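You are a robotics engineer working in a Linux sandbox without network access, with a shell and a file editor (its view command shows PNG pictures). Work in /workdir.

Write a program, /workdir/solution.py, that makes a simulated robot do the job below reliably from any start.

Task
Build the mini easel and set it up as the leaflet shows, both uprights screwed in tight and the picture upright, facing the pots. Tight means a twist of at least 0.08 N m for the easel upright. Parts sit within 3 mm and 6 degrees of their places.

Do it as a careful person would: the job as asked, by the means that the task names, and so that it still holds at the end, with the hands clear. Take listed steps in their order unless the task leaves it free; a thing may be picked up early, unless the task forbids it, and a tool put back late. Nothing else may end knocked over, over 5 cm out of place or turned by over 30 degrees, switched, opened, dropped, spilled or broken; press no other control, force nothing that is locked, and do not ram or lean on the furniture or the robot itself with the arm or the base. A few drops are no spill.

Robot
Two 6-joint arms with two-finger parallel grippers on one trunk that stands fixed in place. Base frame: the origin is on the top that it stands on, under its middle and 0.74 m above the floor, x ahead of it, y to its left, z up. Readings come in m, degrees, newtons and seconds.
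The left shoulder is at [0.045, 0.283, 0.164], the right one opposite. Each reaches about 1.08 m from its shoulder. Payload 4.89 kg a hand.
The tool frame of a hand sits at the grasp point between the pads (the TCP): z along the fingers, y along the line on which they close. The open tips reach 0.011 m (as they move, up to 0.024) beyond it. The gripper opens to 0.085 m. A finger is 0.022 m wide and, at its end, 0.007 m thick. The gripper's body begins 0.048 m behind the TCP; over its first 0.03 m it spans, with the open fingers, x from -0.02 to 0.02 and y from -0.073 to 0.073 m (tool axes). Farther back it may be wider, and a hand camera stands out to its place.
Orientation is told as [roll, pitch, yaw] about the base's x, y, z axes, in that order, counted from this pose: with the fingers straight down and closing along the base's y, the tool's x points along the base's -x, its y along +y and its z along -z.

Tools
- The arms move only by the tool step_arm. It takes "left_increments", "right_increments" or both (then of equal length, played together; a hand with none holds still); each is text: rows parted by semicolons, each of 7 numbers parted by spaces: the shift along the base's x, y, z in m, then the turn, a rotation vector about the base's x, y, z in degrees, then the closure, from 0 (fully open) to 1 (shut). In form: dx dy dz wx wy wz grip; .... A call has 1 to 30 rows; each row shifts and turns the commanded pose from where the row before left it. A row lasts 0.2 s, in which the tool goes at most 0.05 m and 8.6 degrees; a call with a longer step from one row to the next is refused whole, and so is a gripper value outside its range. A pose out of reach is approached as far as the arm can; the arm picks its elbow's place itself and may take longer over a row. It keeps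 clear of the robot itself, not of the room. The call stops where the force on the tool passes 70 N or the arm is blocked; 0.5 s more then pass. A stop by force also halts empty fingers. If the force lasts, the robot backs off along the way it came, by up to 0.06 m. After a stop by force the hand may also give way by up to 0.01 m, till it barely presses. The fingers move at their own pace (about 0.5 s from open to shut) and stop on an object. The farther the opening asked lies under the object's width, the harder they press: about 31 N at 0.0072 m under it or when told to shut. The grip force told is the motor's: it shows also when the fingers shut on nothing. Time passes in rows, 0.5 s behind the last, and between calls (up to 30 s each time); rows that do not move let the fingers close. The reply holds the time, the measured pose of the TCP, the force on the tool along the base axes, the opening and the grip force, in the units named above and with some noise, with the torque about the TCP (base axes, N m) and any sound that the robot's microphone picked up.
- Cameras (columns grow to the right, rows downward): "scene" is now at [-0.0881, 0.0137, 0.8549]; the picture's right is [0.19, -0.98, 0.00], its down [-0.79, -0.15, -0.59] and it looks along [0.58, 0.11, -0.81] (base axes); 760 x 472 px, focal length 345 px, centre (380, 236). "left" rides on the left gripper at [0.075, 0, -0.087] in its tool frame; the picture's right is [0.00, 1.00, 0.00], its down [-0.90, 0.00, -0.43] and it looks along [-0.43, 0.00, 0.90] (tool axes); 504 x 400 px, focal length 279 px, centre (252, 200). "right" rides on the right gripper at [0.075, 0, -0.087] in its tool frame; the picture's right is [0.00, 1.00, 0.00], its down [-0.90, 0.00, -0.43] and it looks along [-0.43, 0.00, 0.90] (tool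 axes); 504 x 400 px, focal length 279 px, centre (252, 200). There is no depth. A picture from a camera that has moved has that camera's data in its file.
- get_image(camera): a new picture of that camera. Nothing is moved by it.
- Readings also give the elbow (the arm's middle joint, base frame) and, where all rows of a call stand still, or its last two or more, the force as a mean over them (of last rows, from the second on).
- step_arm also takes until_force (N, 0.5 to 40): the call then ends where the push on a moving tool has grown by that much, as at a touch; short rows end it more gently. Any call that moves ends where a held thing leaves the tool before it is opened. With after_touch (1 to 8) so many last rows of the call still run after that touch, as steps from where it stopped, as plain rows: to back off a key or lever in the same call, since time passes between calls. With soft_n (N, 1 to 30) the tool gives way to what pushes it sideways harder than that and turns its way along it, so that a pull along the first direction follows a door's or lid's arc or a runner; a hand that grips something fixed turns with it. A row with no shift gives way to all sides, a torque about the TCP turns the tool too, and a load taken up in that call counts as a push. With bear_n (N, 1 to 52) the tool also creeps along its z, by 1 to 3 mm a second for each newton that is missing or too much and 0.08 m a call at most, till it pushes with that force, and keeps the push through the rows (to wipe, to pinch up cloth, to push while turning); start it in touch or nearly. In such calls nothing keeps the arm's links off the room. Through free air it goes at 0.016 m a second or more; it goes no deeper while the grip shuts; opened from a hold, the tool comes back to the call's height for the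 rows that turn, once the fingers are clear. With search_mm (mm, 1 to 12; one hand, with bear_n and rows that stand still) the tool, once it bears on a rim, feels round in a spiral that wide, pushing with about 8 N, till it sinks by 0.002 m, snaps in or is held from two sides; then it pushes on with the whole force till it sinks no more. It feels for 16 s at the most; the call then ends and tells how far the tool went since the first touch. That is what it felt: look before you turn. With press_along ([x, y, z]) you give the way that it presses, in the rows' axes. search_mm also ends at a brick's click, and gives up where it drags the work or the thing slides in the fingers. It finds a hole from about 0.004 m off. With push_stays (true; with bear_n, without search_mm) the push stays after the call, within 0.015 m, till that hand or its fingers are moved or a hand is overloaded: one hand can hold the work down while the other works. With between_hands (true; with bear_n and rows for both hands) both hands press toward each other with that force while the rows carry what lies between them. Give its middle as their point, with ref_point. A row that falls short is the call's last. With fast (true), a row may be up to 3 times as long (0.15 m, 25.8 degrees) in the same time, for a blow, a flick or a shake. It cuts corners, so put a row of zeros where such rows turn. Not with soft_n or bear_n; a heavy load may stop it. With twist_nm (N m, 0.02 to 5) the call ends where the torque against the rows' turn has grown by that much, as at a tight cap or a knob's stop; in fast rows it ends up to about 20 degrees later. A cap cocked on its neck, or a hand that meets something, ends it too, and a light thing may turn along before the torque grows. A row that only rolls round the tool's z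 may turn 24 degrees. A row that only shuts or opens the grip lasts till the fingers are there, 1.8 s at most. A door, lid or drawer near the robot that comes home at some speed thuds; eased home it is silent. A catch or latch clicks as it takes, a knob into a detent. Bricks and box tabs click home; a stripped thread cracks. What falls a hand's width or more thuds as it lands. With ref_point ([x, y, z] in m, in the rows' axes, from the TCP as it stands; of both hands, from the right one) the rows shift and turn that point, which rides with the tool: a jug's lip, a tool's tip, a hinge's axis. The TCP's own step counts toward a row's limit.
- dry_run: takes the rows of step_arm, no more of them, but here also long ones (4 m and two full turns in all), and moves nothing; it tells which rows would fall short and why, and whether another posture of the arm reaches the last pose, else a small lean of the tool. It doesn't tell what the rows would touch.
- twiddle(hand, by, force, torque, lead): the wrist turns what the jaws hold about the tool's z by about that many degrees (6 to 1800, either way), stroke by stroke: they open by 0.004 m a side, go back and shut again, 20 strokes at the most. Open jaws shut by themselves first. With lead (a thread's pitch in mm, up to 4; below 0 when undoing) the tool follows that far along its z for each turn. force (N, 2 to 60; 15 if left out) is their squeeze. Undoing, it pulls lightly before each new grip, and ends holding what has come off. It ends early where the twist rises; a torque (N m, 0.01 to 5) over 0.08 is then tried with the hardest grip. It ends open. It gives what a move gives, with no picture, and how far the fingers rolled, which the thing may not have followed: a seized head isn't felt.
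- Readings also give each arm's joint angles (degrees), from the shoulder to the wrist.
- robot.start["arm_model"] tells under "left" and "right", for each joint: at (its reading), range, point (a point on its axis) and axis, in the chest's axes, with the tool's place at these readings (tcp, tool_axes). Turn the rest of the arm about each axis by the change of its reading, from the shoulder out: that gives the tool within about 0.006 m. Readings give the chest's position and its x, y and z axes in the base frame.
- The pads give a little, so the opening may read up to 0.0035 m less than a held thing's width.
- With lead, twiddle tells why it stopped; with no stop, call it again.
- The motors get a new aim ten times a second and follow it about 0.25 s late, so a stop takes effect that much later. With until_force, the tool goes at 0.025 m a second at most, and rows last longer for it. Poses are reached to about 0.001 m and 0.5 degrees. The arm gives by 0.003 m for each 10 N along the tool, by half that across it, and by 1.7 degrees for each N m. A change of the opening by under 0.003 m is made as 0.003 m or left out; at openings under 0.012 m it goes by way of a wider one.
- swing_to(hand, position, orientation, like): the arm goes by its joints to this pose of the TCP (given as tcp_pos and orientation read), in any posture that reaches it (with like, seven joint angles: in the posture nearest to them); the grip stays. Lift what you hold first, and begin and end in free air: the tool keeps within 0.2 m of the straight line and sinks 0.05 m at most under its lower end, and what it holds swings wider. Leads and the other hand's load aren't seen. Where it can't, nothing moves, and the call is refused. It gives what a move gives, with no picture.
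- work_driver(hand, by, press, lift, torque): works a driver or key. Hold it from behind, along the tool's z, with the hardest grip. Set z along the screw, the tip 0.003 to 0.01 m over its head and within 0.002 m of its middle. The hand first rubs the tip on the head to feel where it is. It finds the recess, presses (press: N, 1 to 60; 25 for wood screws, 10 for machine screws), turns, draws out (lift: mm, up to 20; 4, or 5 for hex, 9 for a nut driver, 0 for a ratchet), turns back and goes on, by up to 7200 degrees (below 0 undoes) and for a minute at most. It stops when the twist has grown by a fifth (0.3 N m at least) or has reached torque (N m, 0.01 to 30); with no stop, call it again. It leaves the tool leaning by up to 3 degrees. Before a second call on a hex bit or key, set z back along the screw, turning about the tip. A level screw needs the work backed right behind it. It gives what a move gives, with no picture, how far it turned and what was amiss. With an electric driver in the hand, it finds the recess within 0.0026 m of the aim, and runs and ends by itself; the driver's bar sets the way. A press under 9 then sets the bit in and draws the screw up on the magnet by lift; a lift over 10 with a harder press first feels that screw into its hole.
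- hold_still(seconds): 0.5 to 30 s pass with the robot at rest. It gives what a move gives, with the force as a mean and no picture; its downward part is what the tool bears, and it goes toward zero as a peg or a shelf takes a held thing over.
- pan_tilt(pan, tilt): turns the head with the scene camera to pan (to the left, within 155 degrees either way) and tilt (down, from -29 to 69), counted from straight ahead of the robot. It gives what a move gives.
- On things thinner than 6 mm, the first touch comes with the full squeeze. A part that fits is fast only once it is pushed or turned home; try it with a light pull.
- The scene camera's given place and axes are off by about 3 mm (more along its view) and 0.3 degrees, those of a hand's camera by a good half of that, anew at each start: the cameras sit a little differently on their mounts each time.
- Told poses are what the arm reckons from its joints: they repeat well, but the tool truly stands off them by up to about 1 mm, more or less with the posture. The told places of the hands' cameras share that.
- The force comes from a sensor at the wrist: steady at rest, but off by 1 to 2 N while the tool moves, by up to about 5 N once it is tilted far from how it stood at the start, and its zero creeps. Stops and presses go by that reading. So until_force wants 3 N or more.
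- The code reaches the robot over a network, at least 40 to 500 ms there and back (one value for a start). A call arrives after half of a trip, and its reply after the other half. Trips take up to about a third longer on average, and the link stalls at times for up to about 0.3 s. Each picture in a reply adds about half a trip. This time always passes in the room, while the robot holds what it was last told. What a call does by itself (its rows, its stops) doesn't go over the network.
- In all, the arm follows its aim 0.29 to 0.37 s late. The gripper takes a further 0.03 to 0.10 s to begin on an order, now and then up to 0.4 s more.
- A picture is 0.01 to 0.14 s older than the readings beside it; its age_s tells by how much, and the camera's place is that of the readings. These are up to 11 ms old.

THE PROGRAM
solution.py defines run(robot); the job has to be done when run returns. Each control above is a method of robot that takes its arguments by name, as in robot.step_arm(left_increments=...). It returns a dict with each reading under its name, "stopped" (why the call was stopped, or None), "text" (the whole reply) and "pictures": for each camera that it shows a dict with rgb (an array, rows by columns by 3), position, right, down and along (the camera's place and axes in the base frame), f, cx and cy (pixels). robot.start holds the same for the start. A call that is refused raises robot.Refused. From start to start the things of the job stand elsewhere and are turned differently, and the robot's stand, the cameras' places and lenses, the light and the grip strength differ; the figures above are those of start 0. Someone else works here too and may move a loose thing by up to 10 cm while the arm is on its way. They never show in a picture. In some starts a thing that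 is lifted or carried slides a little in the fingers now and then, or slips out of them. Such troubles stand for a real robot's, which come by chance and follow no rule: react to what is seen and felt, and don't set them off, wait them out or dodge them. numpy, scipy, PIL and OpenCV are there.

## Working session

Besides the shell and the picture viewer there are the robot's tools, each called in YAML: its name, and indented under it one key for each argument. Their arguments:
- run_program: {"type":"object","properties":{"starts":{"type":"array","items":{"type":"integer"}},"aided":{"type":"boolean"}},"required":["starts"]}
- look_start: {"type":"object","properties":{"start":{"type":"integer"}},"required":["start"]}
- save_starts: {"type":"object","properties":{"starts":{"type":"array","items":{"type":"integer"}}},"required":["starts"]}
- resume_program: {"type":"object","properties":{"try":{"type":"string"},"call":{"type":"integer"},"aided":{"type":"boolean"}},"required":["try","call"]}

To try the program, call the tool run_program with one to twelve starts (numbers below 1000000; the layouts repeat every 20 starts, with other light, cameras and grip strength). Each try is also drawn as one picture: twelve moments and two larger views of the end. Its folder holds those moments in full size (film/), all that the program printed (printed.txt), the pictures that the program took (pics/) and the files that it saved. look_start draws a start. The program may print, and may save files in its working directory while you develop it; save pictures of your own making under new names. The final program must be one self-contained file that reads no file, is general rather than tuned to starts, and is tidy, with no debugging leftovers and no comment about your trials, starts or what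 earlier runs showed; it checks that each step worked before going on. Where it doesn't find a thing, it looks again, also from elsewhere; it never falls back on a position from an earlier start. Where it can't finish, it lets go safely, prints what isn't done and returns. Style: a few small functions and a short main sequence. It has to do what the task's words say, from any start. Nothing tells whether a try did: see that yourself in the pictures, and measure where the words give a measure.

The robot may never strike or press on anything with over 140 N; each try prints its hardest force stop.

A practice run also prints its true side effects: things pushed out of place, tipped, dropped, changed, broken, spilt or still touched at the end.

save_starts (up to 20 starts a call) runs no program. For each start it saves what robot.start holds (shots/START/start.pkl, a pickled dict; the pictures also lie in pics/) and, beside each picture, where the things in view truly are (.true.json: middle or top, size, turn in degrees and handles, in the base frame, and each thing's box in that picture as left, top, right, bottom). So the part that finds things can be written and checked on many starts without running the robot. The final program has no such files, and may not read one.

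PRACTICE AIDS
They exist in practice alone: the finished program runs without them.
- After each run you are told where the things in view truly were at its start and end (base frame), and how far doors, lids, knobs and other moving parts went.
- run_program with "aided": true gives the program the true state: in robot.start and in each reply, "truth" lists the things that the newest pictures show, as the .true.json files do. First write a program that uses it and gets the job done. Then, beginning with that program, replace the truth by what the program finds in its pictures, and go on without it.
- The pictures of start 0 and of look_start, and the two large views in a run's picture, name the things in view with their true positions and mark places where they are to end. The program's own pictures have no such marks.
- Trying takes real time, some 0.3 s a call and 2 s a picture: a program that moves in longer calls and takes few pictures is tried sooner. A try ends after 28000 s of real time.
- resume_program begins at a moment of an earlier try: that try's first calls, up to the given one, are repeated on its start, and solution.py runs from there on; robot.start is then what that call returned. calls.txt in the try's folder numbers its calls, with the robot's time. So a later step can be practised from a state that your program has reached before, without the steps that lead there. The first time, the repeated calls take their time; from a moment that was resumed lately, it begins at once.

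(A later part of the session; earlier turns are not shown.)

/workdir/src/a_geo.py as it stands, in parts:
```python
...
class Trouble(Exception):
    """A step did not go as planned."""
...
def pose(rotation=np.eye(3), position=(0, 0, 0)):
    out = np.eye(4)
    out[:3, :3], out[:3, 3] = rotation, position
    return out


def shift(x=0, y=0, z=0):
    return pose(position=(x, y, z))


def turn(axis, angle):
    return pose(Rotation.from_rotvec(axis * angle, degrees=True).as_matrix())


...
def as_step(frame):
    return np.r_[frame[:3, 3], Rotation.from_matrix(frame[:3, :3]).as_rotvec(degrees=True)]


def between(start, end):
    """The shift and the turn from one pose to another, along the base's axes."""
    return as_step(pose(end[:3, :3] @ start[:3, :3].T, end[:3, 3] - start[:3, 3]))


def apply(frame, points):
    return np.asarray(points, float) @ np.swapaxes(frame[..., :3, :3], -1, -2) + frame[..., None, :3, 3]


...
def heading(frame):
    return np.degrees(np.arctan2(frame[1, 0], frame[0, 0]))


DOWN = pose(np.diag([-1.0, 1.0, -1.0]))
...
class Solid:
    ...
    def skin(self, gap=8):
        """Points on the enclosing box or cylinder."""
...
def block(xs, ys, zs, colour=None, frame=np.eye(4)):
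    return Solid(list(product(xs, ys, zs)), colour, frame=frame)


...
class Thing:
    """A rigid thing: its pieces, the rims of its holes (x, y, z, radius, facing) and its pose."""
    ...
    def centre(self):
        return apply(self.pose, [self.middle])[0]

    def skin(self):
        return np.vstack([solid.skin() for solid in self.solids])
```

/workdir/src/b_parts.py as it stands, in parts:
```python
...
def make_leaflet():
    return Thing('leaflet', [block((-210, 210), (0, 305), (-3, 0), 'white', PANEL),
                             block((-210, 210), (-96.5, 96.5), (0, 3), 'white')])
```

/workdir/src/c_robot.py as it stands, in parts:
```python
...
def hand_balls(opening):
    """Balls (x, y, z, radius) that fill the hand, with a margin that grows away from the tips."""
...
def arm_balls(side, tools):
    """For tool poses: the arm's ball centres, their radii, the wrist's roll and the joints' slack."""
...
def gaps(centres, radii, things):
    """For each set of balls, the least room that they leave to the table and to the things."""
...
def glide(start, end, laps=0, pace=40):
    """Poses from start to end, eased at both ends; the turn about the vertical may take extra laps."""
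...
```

```bash
cd /workdir; cat > src/d_arm.py <<'EOF'


# ---------------------------------------------------------------- moving

class Arm:
    """One arm: its readings, the room that it has, and its moves."""

    def __init__(self, robot, name):
        self.robot, self.name, self.side = robot, name, 1 if name == 'left' else -1
        self.held, self.hold = None, None   # the thing in the fingers and its pose in the tool frame
        self.other, self.width, self.mount = None, 85, np.eye(4)
        self.read(robot.start)
        self.aim = self.pose
        self.home = shift(450, self.side * 400, 340) @ DOWN

    def read(self, reply):
        turned = Rotation.from_euler('xyz', reply[self.name + '_orientation'], degrees=True)
        self.pose = pose(turned.as_matrix(), 1000 * np.array(reply[self.name + '_tcp_pos'])) @ DOWN
        self.opening = 1000 * reply[self.name + '_opening']
        self.force = np.array(reply[self.name + '_wrist_force'])
        self.reply = reply
        if self.held:
            self.held.pose = self.pose @ self.hold

    def balls(self):
        """The whole arm as it stands, coarsely."""
        centres, radii = arm_balls(self.side, self.pose[None])[:2]
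        hand = np.array([(0, 0, -130, 45), (70, 0, -100, 35), (0, 0, -10, 45)]
                        + [(0, y, z, 45) for y in (-35, 35) for z in (-75, -25)])
        return np.vstack([centres[0], apply(self.pose, hand[:, :3])]), np.r_[radii, hand[:, 3]]

    def room(self, tools, things, opening=None, load=None, alone=False):
        """For each tool pose, the least room left to things, the table, the other arm and the joints' limits."""
        tools = np.reshape(tools, (-1, 4, 4))
        centres, radii, _, slack = arm_balls(self.side, tools)
        hand = hand_balls(round(np.clip(self.opening if opening is None else opening, 0, 85)))
        if load is not None:
            hand = np.vstack([hand, np.column_stack([load, np.full(len(load), 3)])])
        centres, radii = np.hstack([centres, apply(tools, hand[:, :3])]), np.r_[radii, hand[:, 3]]
        room = np.minimum(slack, gaps(centres, radii, things))
        if not alone:
            few = np.r_[0:len(radii) - len(hand), len(radii) - len(hand):len(radii):5]
            others, sizes = self.other.balls()
            apart = np.linalg.norm(centres[:, few, None] - others, axis=-1) - radii[few, None] - sizes
            room = np.minimum(room, apart.min((1, 2)))
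        return room

    def leg(self, start, end, pace=40):
        """The poses from start to end that keep the wrist's roll within its range, or None."""
        options = [glide(start, end, laps, pace) for laps in (0, -1, 1)]
        for poses in sorted(options, key=len):
            roll = arm_balls(self.side, np.concatenate([start[None], poses]))[2]
            if np.abs(np.diff(roll)).max() < 40:
                return poses

    def route(self, start, goal, things, **shape):
        """The first free way to the goal: straight, over the things, or round by a place in between."""
        need = min(6, self.room([start, goal], things, **shape).min() - 0.5)
        lifted = lambda frame, z: shift(z=max(0, z - frame[2, 3])) @ frame
        heights = np.arange(min(start[2, 3], goal[2, 3]) + 40, 500, 45)
        ways = [[]] + [[lifted(start, z), lifted(goal, z)] for z in heights]
        for z, (x, y), like in product(heights[::2], [(600, self.side * 150), (480, self.side * 330)], (start, goal)):
            ways.append([lifted(start, z), shift(x, y, z) @ turn(Z, heading(like) + 180) @ DOWN, lifted(goal, z)])
        for way in ways:
            legs = []
            for a, b in zip([start] + way, way + [goal]):
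                if not np.allclose(a, b) or b is goal:
                    legs.append(self.leg(a, b))
                    if legs[-1] is None or self.room(self.leg(a, b, 15), things, **shape).min() < need:
                        break
            else:
                return np.concatenate(legs)

    def play(self, poses, **guards):
        """Sends the poses as rows, and tells why the arm stopped early, if it did."""
        grip = np.clip(1 - self.width / 85, 0, 1)
        for first in range(0, len(poses), 30):
            rows = []
            for target in poses[first:first + 30]:
                rows.append(np.r_[between(self.aim, target) * ([0.001] * 3 + [1] * 3), grip])
                self.aim = target
            text = '; '.join(' '.join('%.6f' % value for value in row) for row in rows)
            self.read(self.robot.step_arm(**{self.name + '_increments': text}, **guards))
            if self.reply['stopped'] or 'bear_n' in guards or 'soft_n' in guards:
                self.aim = self.pose
            if self.reply['stopped']:
                return self.reply['stopped']

    def line(self, goal, pace=40, **guards):
        return self.play(glide(self.aim, goal, pace=pace), **guards)

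    def fingers(self, width):
        self.width = width
        self.play([self.aim])

    def travel(self, goal, things):
        load = apply(self.hold, self.held.skin()) if self.held else None
        poses = self.route(self.aim, goal, [thing for thing in things if thing is not self.held], load=load)
        if poses is None:
            raise Trouble('no free way for the %s arm' % self.name)
        stopped = self.play(poses)
        if stopped:
            raise Trouble('the %s arm was stopped: %s' % (self.name, stopped))


def viewpoint(target, distance, orientation):
    """The tool pose with this orientation that shows the target well, clear of the fingers."""
    return shift(*target) @ pose(orientation[:3, :3]) @ shift(0.2 * distance - 75, 0, 87 - distance)
EOF
cat > src/x_collect.py <<'EOF'


def truth_things(reply):
    out = []
    for t in reply['truth']:
        c, s = 1000 * np.array(t['centre']), 1000 * np.array(t['size'])
        if 'leaflet' in t['name']:
            th = make_leaflet(); th.pose = shift(c[0], c[1], 0) @ turn(Z, t['yaw'])
        else:
            z = 1000 * np.array(t['foot_top_z'])
            if 'upright' in t['name'] and 'board' not in t['name']: s = np.array([16, 229, 16])
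            th = Thing(t['name'], [block((-s[0] / 2, s[0] / 2), (-s[1] / 2, s[1] / 2), z)]); th.pose = shift(c[0], c[1], 0) @ turn(Z, t['yaw'])
        th.yaw = t['yaw']; th.top = 1000 * t['foot_top_z'][1]
        out.append(th)
    return out


def run(robot):
    L, R = Arm(robot, 'left'), Arm(robot, 'right'); L.other, R.other = R, L
    things = truth_things(robot.start)
    have = any(t.name == 'leaflet' for t in things)
    if not have:
        th = make_leaflet(); th.pose = shift(200, 0, 0) @ turn(Z, 90); things.append(th)
    def look(arm, goals, tag):
        for g in goals:
            if arm.room(g, things)[0] > (0 if have else 10):
                try: arm.travel(g, things)
                except Trouble as e: print(tag, e); continue
                rep = robot.get_image(camera=arm.name)
                print('PIC', tag, arm.name, as_step(arm.pose).round(2).tolist())
                return rep
        print('NOPIC', tag)
    for a in (L, R):
        look(a, [viewpoint((x, a.side * 330, 0), 470, turn(Y, 12) @ DOWN) for x in (480, 450, 420)], 'survey')
    rep = robot.get_image(camera='scene')
    new = [t for t in truth_things(rep) if t.name == 'leaflet']
    if new and not have: things[-1] = new[0]; have = True
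    base = [t for t in things if 'base' in t.name][0]
    for a in (L, R):
        for yaw in (90, -90, 170 * a.side):
            look(a, [viewpoint(base.centre(), d, turn(Z, yaw) @ DOWN) for d in (280, 330, 380)], 'base')
        for t in things:
            c = t.centre(); c[2] = t.top
            if 'board' in t.name or 'base' in t.name or t.name == 'leaflet': continue
            mine = L if ('collar' not in t.name and 'upright' not in t.name and 'ledge' not in t.name) else R
            if mine is not a: continue
            yaw = t.yaw + (90 if 'upright' in t.name else 0)
            yaw = (yaw + 90) % 180 - 90
            if any(k in t.name for k in ('collar', 'tub', 'beaker')): yaw = 0
            if 'upright' in t.name and t is not [u for u in things if u.name == t.name][0]: continue
            look(a, [viewpoint(c, d, turn(Z, yaw + 50) @ DOWN) for d in (220, 280, 340)], t.name)
            look(a, [viewpoint(c, d, turn(Z, yaw) @ DOWN) for d in (160, 220, 280)], t.name)
        a.travel(a.home, things)
EOF
cat src/a_geo.py src/b_parts.py src/c_robot.py src/d_arm.py src/x_collect.py > solution.py
cat > mock0.py <<'EOF'
import sys,pickle,json,time,numpy as np,importlib
import solution as S
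from scipy.spatial.transform import Rotation
class Mock:
    def __init__(s,n):
        s.start=pickle.load(open(f'shots/{n}/start.pkl','rb')); s.start['truth']=json.load(open(f'shots/{n}/pics/000_scene.true.json'))['things']; s.st=dict(s.start); s.t=0; s.n=0
    def step_arm(s,**kw):
        for a in ('left','right'):
            if a+'_increments' in kw:
                for row in kw[a+'_increments'].split(';'):
                    r=np.array(row.split(),float); assert np.linalg.norm(r[:3])<=0.05 and np.linalg.norm(r[3:6])<=8.6,r
                    s.st[a+'_tcp_pos']=np.array(s.st[a+'_tcp_pos'])+r[:3]
                    s.st[a+'_orientation']=(Rotation.from_rotvec(r[3:6],degrees=True)*Rotation.from_euler('xyz',s.st[a+'_orientation'],degrees=True)).as_euler('xyz',degrees=True); s.t+=0.2
        s.t+=1; s.st['stopped']=None; return dict(s.st)
    def get_image(s,camera): s.n+=1; return s.start
for n in map(int,sys.argv[1:]):
    m=Mock(n); t=time.time(); print('==',n); S.run(m); print('robot time',m.t,'pics',m.n,'cpu',time.time()-t)
EOF
python3 -c "
import solution as S
print(len(S.hand_balls(85)), len(S.hand_balls(20)))"
python3 mock0.py 0 1 4
```

```text
386 349
== 0
NOPIC survey
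PIC survey right [541.04, -330.0, 378.58, -0.0, -168.0, -0.0]
PIC base left [508.0, 87.0, 206.0, 127.28, -127.28, 0.0]
PIC base left [508.0, 49.01, 206.0, -127.28, -127.28, -0.0]
PIC base left [489.29, 71.3, 206.0, -179.32, 15.69, -0.0]
PIC posy study canvas left [457.71, 351.66, 272.0, -52.63, -172.13, -0.0]
PIC posy study canvas left [436.5, 326.23, 212.0, -120.44, -133.77, -0.0]
NOPIC canvas clamp
NOPIC canvas clamp
NOPIC arched crest rail
NOPIC arched crest rail
NOPIC rinsing beaker
NOPIC rinsing beaker
NOPIC paint tub
NOPIC paint tub
PIC base right [508.0, 87.0, 206.0, -127.28, 127.28, 0.0]
PIC base right [508.0, 49.0, 206.0, 127.28, 127.28, -0.0]
PIC base right [489.27, 64.72, 206.0, -179.32, -15.69, 0.0]
PIC spacer collar right [587.91, -45.24, 171.0, -76.07, 163.14, 0.0]
PIC spacer collar right [610.99, -68.99, 111.01, -0.0, 180.0, -0.0]
PIC spacer collar right [525.91, -386.24, 157.01, -76.07, 163.14, 0.0]
PIC spacer collar right [548.98, -409.98, 97.01, -0.0, 180.0, -0.0]
PIC canvas ledge right [527.12, -160.31, 183.01, -71.77, 165.07, 0.0]
PIC canvas ledge right [548.92, -185.24, 123.01, 4.71, 179.94, -0.0]
PIC easel upright right [521.12, -274.31, 167.01, -71.77, 165.07, 0.0]
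PIC easel upright right [542.92, -299.23, 107.02, 4.71, 179.94, -0.0]
robot time 75.00000000000037 pics 18 cpu 0.3401157855987549
== 1
PIC survey left [541.04, 330.0, 378.58, -0.0, -168.0, -0.0]
PIC survey right [541.04, -330.0, 378.58, -0.0, -168.0, -0.0]
PIC base left [507.0, -3.0, 206.0, -127.28, 127.28, 0.0]
PIC base left [507.0, -41.0, 206.0, 127.28, 127.28, -0.0]
PIC base left [488.29, -18.7, 206.0, -179.32, 15.69, 0.0]
PIC posy study canvas left [430.76, 220.07, 272.0, 61.56, 169.14, -0.0]
PIC posy study canvas left [407.01, 197.0, 212.01, 127.28, 127.28, -0.0]
PIC canvas clamp left [412.76, 35.07, 160.01, 61.56, 169.14, -0.0]
PIC canvas clamp left [389.02, 12.0, 100.01, 127.28, 127.28, -0.0]
PIC arched crest rail left [569.93, 260.74, 186.01, -76.07, 163.14, 0.0]
PIC arched crest rail left [593.01, 237.0, 126.02, -0.0, 180.0, -0.0]
PIC rinsing beaker left [514.93, 343.75, 197.02, -76.07, 163.14, 0.0]
PIC rinsing beaker left [538.0, 320.0, 137.02, -0.0, 180.0, -0.0]
PIC paint tub left [502.93, 428.75, 180.02, -76.07, 163.14, 0.0]
PIC paint tub left [526.0, 405.0, 120.02, -0.0, 180.0, -0.0]
PIC base right [507.0, -3.0, 206.0, -127.28, 127.28, 0.0]
PIC base right [507.0, -40.99, 206.0, 127.28, 127.28, -0.0]
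PIC base right [488.28, -25.28, 206.0, -179.32, -15.69, 0.0]
PIC spacer collar right [599.91, -213.24, 166.0, -76.07, 163.14, 0.0]
PIC spacer collar right [622.99, -236.98, 106.01, -0.0, 180.0, -0.0]
PIC spacer collar right [513.91, -206.24, 166.0, -76.07, 163.14, 0.0]
PIC spacer collar right [536.98, -229.98, 106.01, -0.0, 180.0, -0.0]
PIC canvas ledge right [502.64, -307.23, 183.01, -80.32, 161.09, 0.0]
PIC canvas ledge right [526.92, -329.73, 123.01, -4.71, 179.94, -0.0]
PIC easel upright right [509.64, -421.23, 167.01, -80.32, 161.09, 0.0]
PIC easel upright right [509.96, -444.99, 227.01, -4.71, 179.94, -0.0]
robot time 99.60000000000062 pics 27 cpu 0.39170050621032715
== 4
PIC survey left [541.05, 330.0, 378.58, -0.0, -168.0, -0.0]
PIC survey right [541.05, -330.0, 378.58, -0.0, -168.0, -0.0]
PIC base left [444.0, 25.0, 206.0, -127.28, 127.28, 0.0]
PIC base left [444.0, -13.0, 206.0, 127.28, 127.28, -0.0]
PIC base left [425.29, 9.3, 206.0, -179.32, 15.69, 0.0]
PIC posy study canvas left [468.44, 274.92, 272.0, 58.6, 170.19, -0.0]
PIC posy study canvas left [445.52, 251.03, 212.01, 125.04, 129.48, -0.0]
PIC canvas clamp left [723.11, 397.9, 155.01, 38.96, 175.73, -0.0]
PIC canvas clamp left [706.14, 369.47, 95.01, 109.58, 142.8, -0.0]
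PIC arched crest rail left [606.09, 320.43, 186.0, -78.91, 161.78, 0.0]
PIC arched crest rail left [629.98, 297.5, 126.01, -3.14, 179.97, -0.0]
PIC rinsing beaker left [534.94, 391.75, 197.01, -76.07, 163.14, 0.0]
PIC rinsing beaker left [558.01, 368.0, 137.01, -0.0, 180.0, -0.0]
PIC paint tub left [654.94, 151.75, 180.01, -76.07, 163.14, 0.0]
PIC paint tub left [678.01, 128.0, 120.01, -0.0, 180.0, -0.0]
PIC base right [444.0, 24.99, 206.0, -127.28, 127.28, 0.0]
PIC base right [444.0, -13.0, 206.0, 127.28, 127.28, -0.0]
PIC base right [425.28, 2.71, 206.0, -179.32, -15.69, 0.0]
PIC spacer collar right [671.92, 15.76, 157.0, -76.07, 163.14, 0.0]
PIC spacer collar right [694.99, -7.98, 97.0, -0.0, 180.0, -0.0]
PIC spacer collar right [640.91, -83.23, 157.0, -76.07, 163.14, 0.0]
PIC spacer collar right [663.98, -106.98, 97.0, -0.0, 180.0, -0.0]
PIC canvas ledge right [534.91, -253.23, 183.0, -76.07, 163.14, 0.0]
PIC canvas ledge right [557.98, -276.98, 123.01, -0.0, 180.0, -0.0]
PIC easel upright right [535.91, -367.23, 167.01, -76.07, 163.14, 0.0]
PIC easel upright right [558.98, -390.97, 107.01, -0.0, 180.0, -0.0]
robot time 100.80000000000064 pics 27 cpu 0.4113168716430664
```

run_program:
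  starts: [100,101,102,103,104,106]
  aided: true

```text
start 100: the program crashed; ended at 81 s after 40 calls; force stops 0; side effects: none; picture: runs/013_start100/film.png
truly, at the start (base frame, m): easel base middle [0.508, 0.068, 0.013], turned -1.0 degrees; spacer collar middle [0.568, -0.069, 0.018], turned 71.0 degrees; spacer collar middle [0.506, -0.41, 0.012], turned 162.0 degrees; canvas ledge middle [0.506, -0.183, 0.035], turned 177.0 degrees; posy study canvas middle [0.432, 0.369, 0.074], turned 96.0 degrees; canvas clamp middle [0.606, 0.249, 0.015], turned -1.0 degrees; arched crest rail middle [0.574, 0.381, 0.037], turned -174.0 degrees; rinsing beaker middle [0.51, 0.458, 0.037], turned 96.0 degrees; paint tub middle [0.319, 0.494, 0.023], turned -36.0 degrees; easel upright middle [0.5, -0.297, 0.025], turned 87.0 degrees; easel upright middle [0.503, -0.249, 0.025], turned 87.0 degrees; mini easel leaflet middle [0.202, 0.144, 0.133], turned 96.0 degrees; upright rest board middle [0.505, -0.196, 0.013], turned 87.0 degrees; canvas rest board middle [0.539, 0.381, 0.013], turned 96.0 degrees
truly, at the end (base frame, m): easel base middle [0.508, 0.068, 0.013], turned -1.0 degrees; spacer collar middle [0.568, -0.069, 0.018], turned 71.0 degrees; spacer collar middle [0.506, -0.41, 0.012], turned 162.0 degrees; canvas ledge middle [0.506, -0.183, 0.035], turned 177.0 degrees; posy study canvas middle [0.432, 0.369, 0.074], turned 96.0 degrees; canvas clamp middle [0.606, 0.249, 0.015], turned -1.0 degrees; arched crest rail middle [0.574, 0.381, 0.037], turned -174.0 degrees; rinsing beaker middle [0.51, 0.458, 0.037], turned 96.0 degrees; paint tub middle [0.319, 0.494, 0.023], turned -36.0 degrees; easel upright middle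 [0.5, -0.297, 0.025], turned 87.0 degrees; easel upright middle [0.503, -0.249, 0.025], turned 87.0 degrees; upright rest board middle [0.505, -0.196, 0.013], turned 87.0 degrees; canvas rest board middle [0.539, 0.381, 0.013], turned 96.0 degrees; mini easel leaflet middle [0.226, 0.151, 0.133], turned 90.0 degrees
PIC posy study canvas left [437.4, 324.9, 212.3, -120.56, -133.66, -0.22]
NOPIC canvas clamp
NOPIC canvas clamp
NOPIC arched crest rail
NOPIC arched crest rail
NOPIC rinsing beaker
NOPIC rinsing beaker
NOPIC paint tub
NOPIC paint tub
PIC base right [507.0, 87.6, 206.5, 127.13, -127.13, 0.33]
PIC base right [507.3, 49.0, 206.3, -127.07, -127.29, -0.22]
PIC base right [490.0, 62.3, 205.7, 179.03, 15.66, 0.35]
PIC spacer collar right [588.9, -47.5, 171.5, -75.48, 163.36, 0.21]
PIC spacer collar right [611.3, -71.2, 111.6, -0.31, -179.8, -0.31]
spacer collar the right arm was stopped: stopped in row 11 (right hand): the arm was blocked (forearm on something outside); the commanded pose is now the measured one
spacer collar the right arm was stopped: stopped in row 4 (right hand): the arm was blocked (forearm on something outside); the commanded pose is now the measured one
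spacer collar the right arm was stopped: stopped in row 4 (right hand): the arm was blocked (forearm on something outside); the commanded pose is now the measured one
NOPIC spacer collar
spacer collar the right arm was stopped: stopped in row 6 (right hand): the arm was blocked (forearm on something outside); the commanded pose is now the measured one
spacer collar the right arm was stopped: stopped in row 5 (right hand): the arm was blocked (forearm on something outside); the commanded pose is now the measured one
spacer collar the right arm was stopped: stopped in row 4 (right hand): the arm was blocked (forearm on something outside); the commanded pose is now the measured one
NOPIC spacer collar
PIC canvas ledge right [527.4, -160.1, 183.0, -71.76, 165.03, -0.14]
PIC canvas ledge right [548.8, -185.1, 122.7, -4.4, -179.85, -0.0]
PIC easel upright right [521.5, -274.6, 166.8, -71.87, 164.9, -0.43]
PIC easel upright right [543.2, -299.2, 106.2, -4.39, -179.65, -0.33]
Traceback (most recent call last):
  File "solution.py", line 444, in run
    a.travel(a.home, things)
    ~~~~~~~~^^^^^^^^^^^^^^^^
  File "solution.py", line 386, in travel
    raise Trouble('the %s arm was stopped: %s' % (self.name, stopped))
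<run_path>.Trouble: the right arm was stopped: stopped in row 6 (right hand): the arm was blocked (forearm on something outside); the commanded pose is now the measured one

start 101: the program ran to its end; ended at 111 s after 56 calls; force stops 0; side effects: none; picture: runs/013_start101/film.png
truly, at the start (base frame, m): easel base middle [0.507, -0.022, 0.013], turned 88.0 degrees; spacer collar middle [0.58, -0.237, 0.021], turned 103.0 degrees; spacer collar middle [0.494, -0.23, 0.021], turned -144.0 degrees; canvas ledge middle [0.484, -0.332, 0.035], turned -177.0 degrees; posy study canvas middle [0.407, 0.24, 0.074], turned 90.0 degrees; canvas clamp middle [0.389, 0.055, 0.009], turned -90.0 degrees; arched crest rail middle [0.55, 0.237, 0.037], turned 180.0 degrees; rinsing beaker middle [0.495, 0.32, 0.037], turned 90.0 degrees; paint tub middle [0.483, 0.405, 0.023], turned -168.0 degrees; easel upright middle [0.491, -0.446, 0.025], turned 93.0 degrees; easel upright middle [0.488, -0.398, 0.025], turned 93.0 degrees; canvas rest board middle [0.515, 0.24, 0.013], turned 90.0 degrees; upright rest board middle [0.485, -0.345, 0.013], turned 93.0 degrees; mini easel leaflet middle [0.201, -0.096, 0.133], turned 97.0 degrees
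truly, at the end (base frame, m): easel base middle [0.507, -0.022, 0.013], turned 88.0 degrees; spacer collar middle [0.58, -0.237, 0.021], turned 103.0 degrees; spacer collar middle [0.494, -0.23, 0.021], turned -144.0 degrees; canvas ledge middle [0.484, -0.332, 0.035], turned -177.0 degrees; posy study canvas middle [0.407, 0.24, 0.074], turned 90.0 degrees; canvas clamp middle [0.389, 0.055, 0.009], turned -90.0 degrees; arched crest rail middle [0.55, 0.237, 0.037], turned 180.0 degrees; rinsing beaker middle [0.495, 0.32, 0.037], turned 90.0 degrees; paint tub middle [0.483, 0.405, 0.023], turned -168.0 degrees; easel upright middle [0.491, -0.446, 0.025], turned 93.0 degrees; easel upright middle [0.488, -0.398, 0.025], turned 93.0 degrees; upright rest board middle [0.485, -0.345, 0.013], turned 93.0 degrees; canvas rest board middle [0.515, 0.24, 0.013], turned 90.0 degrees
PIC survey left [540.5, 330.9, 379.0, -0.15, -168.1, -0.02]
PIC survey right [541.2, -329.7, 378.9, -0.18, -168.1, -0.31]
PIC base left [507.0, -3.0, 205.8, 127.29, -127.07, -0.22]
PIC base left [507.1, -42.1, 205.5, -127.45, -127.01, -0.33]
PIC base left [488.9, -19.9, 205.9, 179.2, -15.52, 0.46]
PIC posy study canvas left [432.2, 219.3, 271.9, 61.52, 169.02, 0.09]
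PIC posy study canvas left [408.2, 196.6, 212.2, -127.18, -127.18, 0.22]
PIC canvas clamp left [413.4, 34.9, 160.0, -61.78, -168.83, 0.04]
PIC canvas clamp left [390.2, 11.6, 100.3, -127.3, -126.86, -0.0]
PIC arched crest rail left [571.8, 259.8, 186.4, 76.14, -162.9, 0.13]
PIC arched crest rail left [594.9, 236.0, 125.7, 0.31, -179.7, -0.31]
PIC rinsing beaker left [516.7, 342.9, 196.8, 75.53, -163.09, 0.2]
PIC rinsing beaker left [539.6, 319.0, 136.6, 0.16, 180.0, 0.31]
PIC paint tub left [504.8, 427.3, 179.4, 75.77, -163.22, 0.21]
PIC paint tub left [527.9, 403.8, 119.0, -0.31, -179.8, -0.16]
PIC base right [507.5, -3.0, 205.8, 127.4, -126.96, 0.22]
PIC base right [506.7, -42.1, 206.2, -127.12, -127.34, -0.33]
PIC base right [489.6, -28.5, 205.6, 179.3, 15.84, 0.0]
PIC spacer collar right [602.0, -215.4, 166.2, 76.0, -162.98, -0.22]
PIC spacer collar right [625.0, -239.4, 106.0, -0.31, -180.0, 0.16]
PIC spacer collar right [514.8, -208.8, 165.8, -76.14, 162.91, -0.22]
PIC spacer collar right [537.9, -232.3, 106.0, -0.31, -179.8, -0.16]
PIC canvas ledge right [503.7, -309.8, 182.7, -80.44, 160.98, 0.21]
PIC canvas ledge right [528.5, -332.1, 122.2, 4.55, -179.64, 0.01]
PIC easel upright right [511.1, -423.9, 166.7, 80.06, -160.92, -0.14]
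PIC easel upright right [511.2, -447.2, 226.5, -4.55, 179.94, -0.16]

start 102: the program ran to its end; ended at 98 s after 52 calls; force stops 0; side effects: none; picture: runs/013_start102/film.png
truly, at the start (base frame, m): easel base middle [0.512, -0.011, 0.013], turned 100.0 degrees; spacer collar middle [0.444, -0.495, 0.012], turned 30.0 degrees; spacer collar middle [0.374, -0.108, 0.012], turned 96.0 degrees; canvas ledge middle [0.511, -0.277, 0.035], turned -179.0 degrees; posy study canvas middle [0.403, 0.279, 0.074], turned 96.0 degrees; canvas clamp middle [0.554, 0.207, 0.023], turned 6.0 degrees; arched crest rail middle [0.546, 0.29, 0.037], turned -174.0 degrees; rinsing beaker middle [0.483, 0.367, 0.037], turned 96.0 degrees; paint tub middle [0.659, 0.366, 0.029], turned -131.0 degrees; easel upright middle [0.513, -0.391, 0.025], turned 91.0 degrees; easel upright middle [0.512, -0.343, 0.025], turned 91.0 degrees; canvas rest board middle [0.511, 0.29, 0.013], turned 96.0 degrees; upright rest board middle [0.511, -0.29, 0.013], turned 91.0 degrees; mini easel leaflet middle [0.191, -0.06, 0.133], turned 98.0 degrees
truly, at the end (base frame, m): easel base middle [0.512, -0.011, 0.013], turned 100.0 degrees; spacer collar middle [0.444, -0.495, 0.012], turned 30.0 degrees; spacer collar middle [0.374, -0.108, 0.012], turned 96.0 degrees; canvas ledge middle [0.511, -0.277, 0.035], turned -179.0 degrees; posy study canvas middle [0.403, 0.279, 0.074], turned 96.0 degrees; canvas clamp middle [0.554, 0.207, 0.023], turned 6.0 degrees; arched crest rail middle [0.546, 0.29, 0.037], turned -174.0 degrees; rinsing beaker middle [0.483, 0.367, 0.037], turned 96.0 degrees; paint tub middle [0.659, 0.366, 0.029], turned -131.0 degrees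; easel upright middle [0.513, -0.391, 0.025], turned 91.0 degrees; easel upright middle [0.512, -0.343, 0.025], turned 91.0 degrees; canvas rest board middle [0.511, 0.29, 0.013], turned 96.0 degrees; upright rest board middle [0.511, -0.29, 0.013], turned 91.0 degrees
PIC survey left [541.2, 329.8, 378.8, -0.02, -168.0, -0.15]
PIC survey right [540.8, -330.0, 378.5, 0.13, -168.1, -0.13]
PIC base left [511.8, 8.3, 205.7, 127.01, -127.45, 0.11]
PIC base left [512.0, -31.0, 205.6, -127.14, -126.92, -0.11]
PIC base left [493.8, -9.1, 205.5, -179.22, 15.68, -0.17]
PIC posy study canvas left [429.5, 260.9, 272.1, 52.63, 172.13, 0.0]
PIC posy study canvas left [408.7, 235.8, 211.3, -120.24, -133.77, 0.23]
PIC canvas clamp left [572.5, 232.7, 164.6, 84.48, -158.89, -0.14]
PIC canvas clamp left [597.8, 211.8, 104.9, 9.57, -179.63, -0.46]
PIC arched crest rail left [564.2, 315.7, 184.1, 84.33, -158.93, 0.42]
PIC arched crest rail left [589.3, 294.8, 124.3, 9.25, -179.57, 0.17]
PIC rinsing beaker left [504.0, 390.7, 195.3, 75.89, -163.12, 0.07]
PIC rinsing beaker left [526.4, 366.9, 134.8, 0.16, -179.8, 0.0]
PIC paint tub left [679.5, 389.6, 191.6, 75.91, -163.16, 0.21]
PIC paint tub left [702.8, 365.9, 131.6, 0.0, 179.9, -0.31]
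PIC base right [512.4, 8.9, 205.8, 127.29, -127.07, 0.22]
PIC base right [512.6, -30.4, 205.9, -127.34, -127.12, 0.11]
PIC base right [494.9, -16.5, 205.3, 179.33, 15.37, -0.16]
NOPIC spacer collar
NOPIC spacer collar
PIC spacer collar right [395.9, -86.9, 157.4, 75.77, -163.22, 0.21]
PIC spacer collar right [418.9, -110.5, 97.0, -0.16, -179.9, 0.16]
PIC canvas ledge right [532.4, -255.6, 182.9, -77.59, 162.31, 0.42]
PIC canvas ledge right [556.4, -278.5, 123.2, 1.41, -179.89, -0.47]
PIC easel upright right [534.6, -369.7, 167.3, -76.95, 162.42, 0.2]
PIC easel upright right [545.7, -393.6, 167.0, -1.57, 179.79, 0.16]

start 103: the program ran to its end; ended at 103 s after 54 calls; force stops 0; side effects: none; picture: runs/013_start103/film.png
truly, at the start (base frame, m): easel base middle [0.449, -0.059, 0.013], turned 99.0 degrees; spacer collar middle [0.599, -0.145, 0.012], turned -151.0 degrees; spacer collar middle [0.417, -0.23, 0.021], turned 166.0 degrees; canvas ledge middle [0.515, -0.327, 0.035], turned 180.0 degrees; posy study canvas middle [0.407, 0.24, 0.074], turned 90.0 degrees; canvas clamp middle [0.657, 0.048, 0.009], turned 81.0 degrees; arched crest rail middle [0.55, 0.237, 0.037], turned 180.0 degrees; rinsing beaker middle [0.466, 0.304, 0.037], turned 63.0 degrees; paint tub middle [0.569, 0.329, 0.032], turned 96.0 degrees; easel upright middle [0.515, -0.442, 0.025], turned 90.0 degrees; easel upright middle [0.515, -0.394, 0.025], turned 90.0 degrees; canvas rest board middle [0.515, 0.24, 0.013], turned 90.0 degrees; upright rest board middle [0.515, -0.34, 0.013], turned 90.0 degrees; mini easel leaflet middle [0.215, -0.05, 0.133], turned 90.0 degrees
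truly, at the end (base frame, m): easel base middle [0.449, -0.059, 0.013], turned 99.0 degrees; spacer collar middle [0.599, -0.145, 0.012], turned -151.0 degrees; spacer collar middle [0.417, -0.23, 0.021], turned 166.0 degrees; canvas ledge middle [0.515, -0.327, 0.035], turned 180.0 degrees; posy study canvas middle [0.407, 0.24, 0.074], turned 90.0 degrees; canvas clamp middle [0.657, 0.048, 0.009], turned 81.0 degrees; arched crest rail middle [0.55, 0.237, 0.037], turned 180.0 degrees; rinsing beaker middle [0.466, 0.304, 0.037], turned 63.0 degrees; paint tub middle [0.569, 0.329, 0.032], turned 96.0 degrees; easel upright middle [0.515, -0.442, 0.025], turned 90.0 degrees; easel upright middle [0.515, -0.394, 0.025], turned 90.0 degrees; upright rest board middle [0.515, -0.34, 0.013], turned 90.0 degrees; canvas rest board middle [0.515, 0.24, 0.013], turned 90.0 degrees
PIC survey left [540.8, 331.0, 379.0, -0.1, -168.2, 0.43]
PIC survey right [541.3, -329.6, 379.0, -0.02, -167.9, -0.15]
PIC base left [448.8, -39.5, 205.9, -127.23, 127.23, 0.11]
PIC base left [448.6, -78.3, 205.5, 127.17, 127.39, 0.0]
PIC base left [430.1, -56.4, 205.9, 179.23, -15.52, -0.01]
PIC posy study canvas left [430.1, 219.6, 272.9, -61.55, -169.11, 0.15]
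PIC posy study canvas left [406.0, 195.7, 212.3, -127.08, -127.08, 0.0]
PIC canvas clamp left [635.7, 70.0, 159.5, 163.59, -75.07, -0.35]
PIC canvas clamp left [663.3, 89.2, 98.6, 116.87, -136.83, -0.34]
PIC arched crest rail left [569.0, 259.9, 185.0, 75.89, -163.13, -0.28]
PIC arched crest rail left [592.4, 235.3, 124.8, 0.16, 179.8, -0.47]
PIC rinsing beaker left [485.7, 326.3, 195.5, -75.57, 163.18, -0.22]
PIC rinsing beaker left [508.5, 302.9, 135.3, 0.16, 179.8, 0.16]
PIC paint tub left [588.3, 351.5, 186.9, 75.77, -163.23, -0.14]
PIC paint tub left [612.2, 328.0, 127.3, -0.31, -179.9, -0.16]
PIC base right [448.5, -39.0, 205.6, -127.23, 127.23, 0.11]
PIC base right [448.7, -78.4, 205.9, -127.02, -127.24, -0.11]
PIC base right [431.6, -64.5, 205.7, 179.31, 15.69, -0.16]
PIC spacer collar right [620.4, -124.2, 157.6, 75.75, -163.19, -0.28]
PIC spacer collar right [643.9, -147.4, 96.7, -0.0, -179.8, -0.16]
PIC spacer collar right [437.8, -208.4, 166.0, 75.87, -163.08, 0.27]
PIC spacer collar right [461.5, -232.7, 106.0, 0.16, -179.7, 0.16]
PIC canvas ledge right [536.0, -305.9, 183.0, 75.71, -163.11, -0.22]
PIC canvas ledge right [559.5, -330.6, 122.6, 0.16, -179.8, -0.47]
PIC easel upright right [528.2, -430.6, 227.1, -76.2, 163.03, -0.14]
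NOPIC easel upright

start 104: the program ran to its end; ended at 103 s after 56 calls; force stops 0; side effects: none; picture: runs/013_start104/film.png
truly, at the start (base frame, m): easel base middle [0.444, 0.006, 0.013], turned 90.0 degrees; spacer collar middle [0.652, -0.008, 0.012], turned -45.0 degrees; spacer collar middle [0.621, -0.107, 0.012], turned 179.0 degrees; canvas ledge middle [0.515, -0.277, 0.035], turned -180.0 degrees; posy study canvas middle [0.444, 0.294, 0.074], turned 92.0 degrees; canvas clamp middle [0.695, 0.411, 0.011], turned 105.0 degrees; arched crest rail middle [0.587, 0.296, 0.037], turned -178.0 degrees; rinsing beaker middle [0.515, 0.368, 0.037], turned -117.0 degrees; paint tub middle [0.635, 0.128, 0.023], turned 67.0 degrees; easel upright middle [0.516, -0.391, 0.025], turned 90.0 degrees; easel upright middle [0.516, -0.343, 0.025], turned 90.0 degrees; canvas rest board middle [0.552, 0.298, 0.013], turned 92.0 degrees; upright rest board middle [0.515, -0.29, 0.013], turned 90.0 degrees; mini easel leaflet middle [0.213, -0.017, 0.133], turned 96.0 degrees
truly, at the end (base frame, m): easel base middle [0.444, 0.006, 0.013], turned 90.0 degrees; spacer collar middle [0.652, -0.008, 0.012], turned -45.0 degrees; spacer collar middle [0.621, -0.107, 0.012], turned 179.0 degrees; canvas ledge middle [0.515, -0.277, 0.035], turned -180.0 degrees; posy study canvas middle [0.444, 0.294, 0.074], turned 92.0 degrees; canvas clamp middle [0.695, 0.411, 0.011], turned 105.0 degrees; arched crest rail middle [0.587, 0.296, 0.037], turned -178.0 degrees; rinsing beaker middle [0.515, 0.368, 0.037], turned -117.0 degrees; paint tub middle [0.635, 0.128, 0.023], turned 67.0 degrees; easel upright middle [0.516, -0.391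, 0.025], turned 90.0 degrees; easel upright middle [0.516, -0.343, 0.025], turned 90.0 degrees; upright rest board middle [0.515, -0.29, 0.013], turned 90.0 degrees; canvas rest board middle [0.552, 0.298, 0.013], turned 92.0 degrees
PIC survey left [540.4, 329.8, 379.0, -0.0, -168.1, -0.0]
PIC survey right [541.3, -330.2, 378.6, 0.12, -168.1, -0.28]
PIC base left [444.0, 25.0, 206.0, 127.28, -127.28, -0.0]
PIC base left [444.1, -13.9, 205.7, -127.18, -127.18, -0.22]
PIC base left [425.2, 8.1, 205.7, 179.22, -15.52, 0.14]
PIC posy study canvas left [468.6, 274.2, 272.5, 58.33, 169.89, -0.2]
PIC posy study canvas left [446.2, 249.9, 212.4, -125.16, -129.16, -0.22]
PIC canvas clamp left [723.9, 397.5, 154.7, 38.95, 175.68, -0.34]
PIC canvas clamp left [706.9, 368.8, 95.2, -109.3, -142.96, 0.34]
PIC arched crest rail left [605.8, 319.3, 185.9, -79.11, 161.48, 0.14]
PIC arched crest rail left [629.3, 296.0, 126.1, 3.3, -179.86, -0.47]
PIC rinsing beaker left [535.0, 390.5, 196.8, 75.85, -163.04, 0.13]
PIC rinsing beaker left [557.8, 366.4, 136.7, 0.16, -180.0, -0.31]
PIC paint tub left [653.7, 149.9, 178.8, 76.01, -163.02, -0.08]
PIC paint tub left [677.6, 126.0, 118.9, 0.47, -179.9, -0.31]
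PIC base right [443.8, 25.6, 205.7, 127.39, -127.17, 0.0]
PIC base right [444.1, -14.0, 205.6, 127.56, 126.9, 0.11]
PIC base right [426.4, 0.1, 205.7, 179.13, 15.51, 0.03]
PIC spacer collar right [673.3, 12.9, 156.5, -75.78, 163.26, 0.35]
PIC spacer collar right [696.2, -10.6, 96.9, 0.16, -179.9, -0.31]
PIC spacer collar right [641.8, -86.4, 157.2, -75.73, 163.15, -0.43]
PIC spacer collar right [665.3, -110.4, 96.9, -0.16, -179.9, -0.16]
PIC canvas ledge right [536.3, -256.1, 183.1, -75.85, 163.04, -0.22]
PIC canvas ledge right [559.4, -280.8, 123.0, 0.31, 179.9, -0.0]
PIC easel upright right [537.0, -370.5, 166.9, 75.69, -163.07, -0.36]
PIC easel upright right [560.0, -394.2, 106.6, -0.31, -179.8, -0.31]

start 106: the program crashed; ended at 56 s after 32 calls; force stops 0; side effects: none; picture: runs/013_start106/film.png
truly, at the start (base frame, m): easel base middle [0.444, -0.048, 0.013], turned 92.0 degrees; spacer collar middle [0.579, -0.011, 0.012], turned 6.0 degrees; canvas ledge middle [0.465, -0.327, 0.035], turned 180.0 degrees; posy study canvas middle [0.379, 0.256, 0.074], turned 88.0 degrees; canvas clamp middle [0.525, 0.131, 0.02], turned -176.0 degrees; arched crest rail middle [0.521, 0.248, 0.037], turned 178.0 degrees; rinsing beaker middle [0.435, 0.328, 0.037], turned -1.0 degrees; paint tub middle [0.235, 0.318, 0.023], turned -4.0 degrees; easel upright middle [0.465, -0.442, 0.025], turned 90.0 degrees; easel upright middle [0.465, -0.394, 0.025], turned 90.0 degrees; canvas rest board middle [0.487, 0.252, 0.013], turned 88.0 degrees; upright rest board middle [0.465, -0.34, 0.013], turned 90.0 degrees
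truly, at the end (base frame, m): easel base middle [0.444, -0.048, 0.013], turned 92.0 degrees; spacer collar middle [0.409, -0.498, 0.012], turned -92.0 degrees; spacer collar middle [0.579, -0.011, 0.012], turned 6.0 degrees; canvas ledge middle [0.465, -0.327, 0.035], turned 180.0 degrees; posy study canvas middle [0.379, 0.256, 0.074], turned 88.0 degrees; canvas clamp middle [0.525, 0.131, 0.02], turned -176.0 degrees; arched crest rail middle [0.521, 0.248, 0.037], turned 178.0 degrees; rinsing beaker middle [0.435, 0.328, 0.037], turned -1.0 degrees; paint tub middle [0.235, 0.318, 0.023], turned -4.0 degrees; easel upright middle [0.465, -0.442, 0.025], turned 90.0 degrees; easel upright middle [0.465, -0.394, 0.025], turned 90.0 degrees; canvas rest board middle [0.487, 0.252, 0.013], turned 88.0 degrees; upright rest board middle [0.465, -0.34, 0.013], turned 90.0 degrees; mini easel leaflet middle [0.178, -0.076, 0.133], turned 94.0 degrees
PIC survey left [540.8, 330.6, 378.8, -0.15, -168.1, -0.02]
PIC survey right [541.5, -329.8, 378.6, -0.05, -168.0, -0.44]
PIC base left [443.2, -28.1, 205.7, -127.12, 127.34, 0.11]
PIC base left [443.1, -67.1, 205.4, 127.34, 127.12, 0.11]
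PIC base left [426.0, -45.0, 205.8, 179.1, -15.83, -0.03]
PIC posy study canvas left [355.2, 274.4, 271.1, -167.98, 64.31, 0.09]
PIC posy study canvas left [380.4, 296.7, 211.0, 125.23, -129.0, -0.12]
PIC canvas clamp left [542.6, 153.5, 179.3, -81.52, 160.33, 0.28]
PIC canvas clamp left [567.3, 131.8, 119.5, 6.43, -179.69, 0.01]
PIC arched crest rail left [540.7, 268.7, 184.5, -72.89, 164.48, 0.06]
PIC arched crest rail left [563.5, 243.9, 124.6, -3.14, -179.97, 0.16]
PIC rinsing beaker left [454.4, 348.9, 195.9, 76.17, -162.98, 0.42]
PIC rinsing beaker left [477.4, 324.7, 135.3, 0.0, 180.0, 0.0]
PIC paint tub left [254.3, 339.1, 178.3, 76.36, -163.0, -0.0]
PIC paint tub left [277.1, 315.2, 117.9, 0.16, 180.0, 0.16]
Traceback (most recent call last):
  File "solution.py", line 434, in run
    c = t.centre(); c[2] = t.top
                           ^^^^^
AttributeError: 'Thing' object has no attribute 'top'
```

View /workdir/runs/013_start100/film.png

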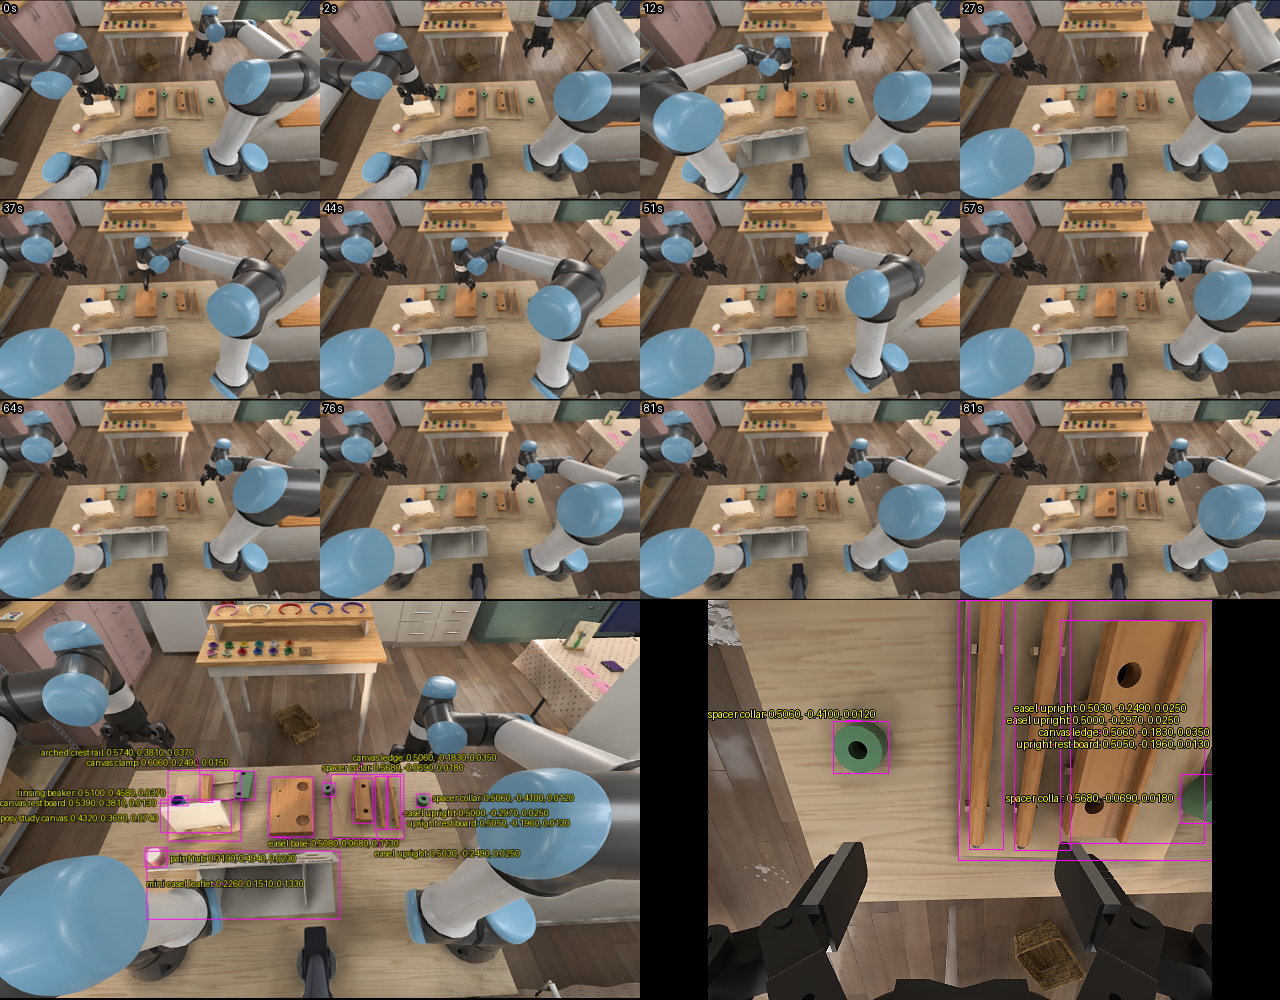

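```bash
cd /workdir; python3 - <<'EOF'
import cv2,numpy as np
L=[cv2.resize(cv2.imread(f'shots/{n}/pics/000_scene.png'),(475,295),interpolation=cv2.INTER_AREA) for n in range(20)]
for n,i in enumerate(L): cv2.putText(i,str(n),(5,25),0,0.9,(0,255,255),2)
cv2.imwrite('view/a.png',np.vstack([np.hstack(L[i:i+4]) for i in range(0,20,4)]))
a=[cv2.imread(f'runs/013_start100/film/{f}.png') for f in ('07_57s','10_81s')]
cv2.imwrite('view/a2.png',np.hstack(a))
EOF
```

```text
(no output)
```

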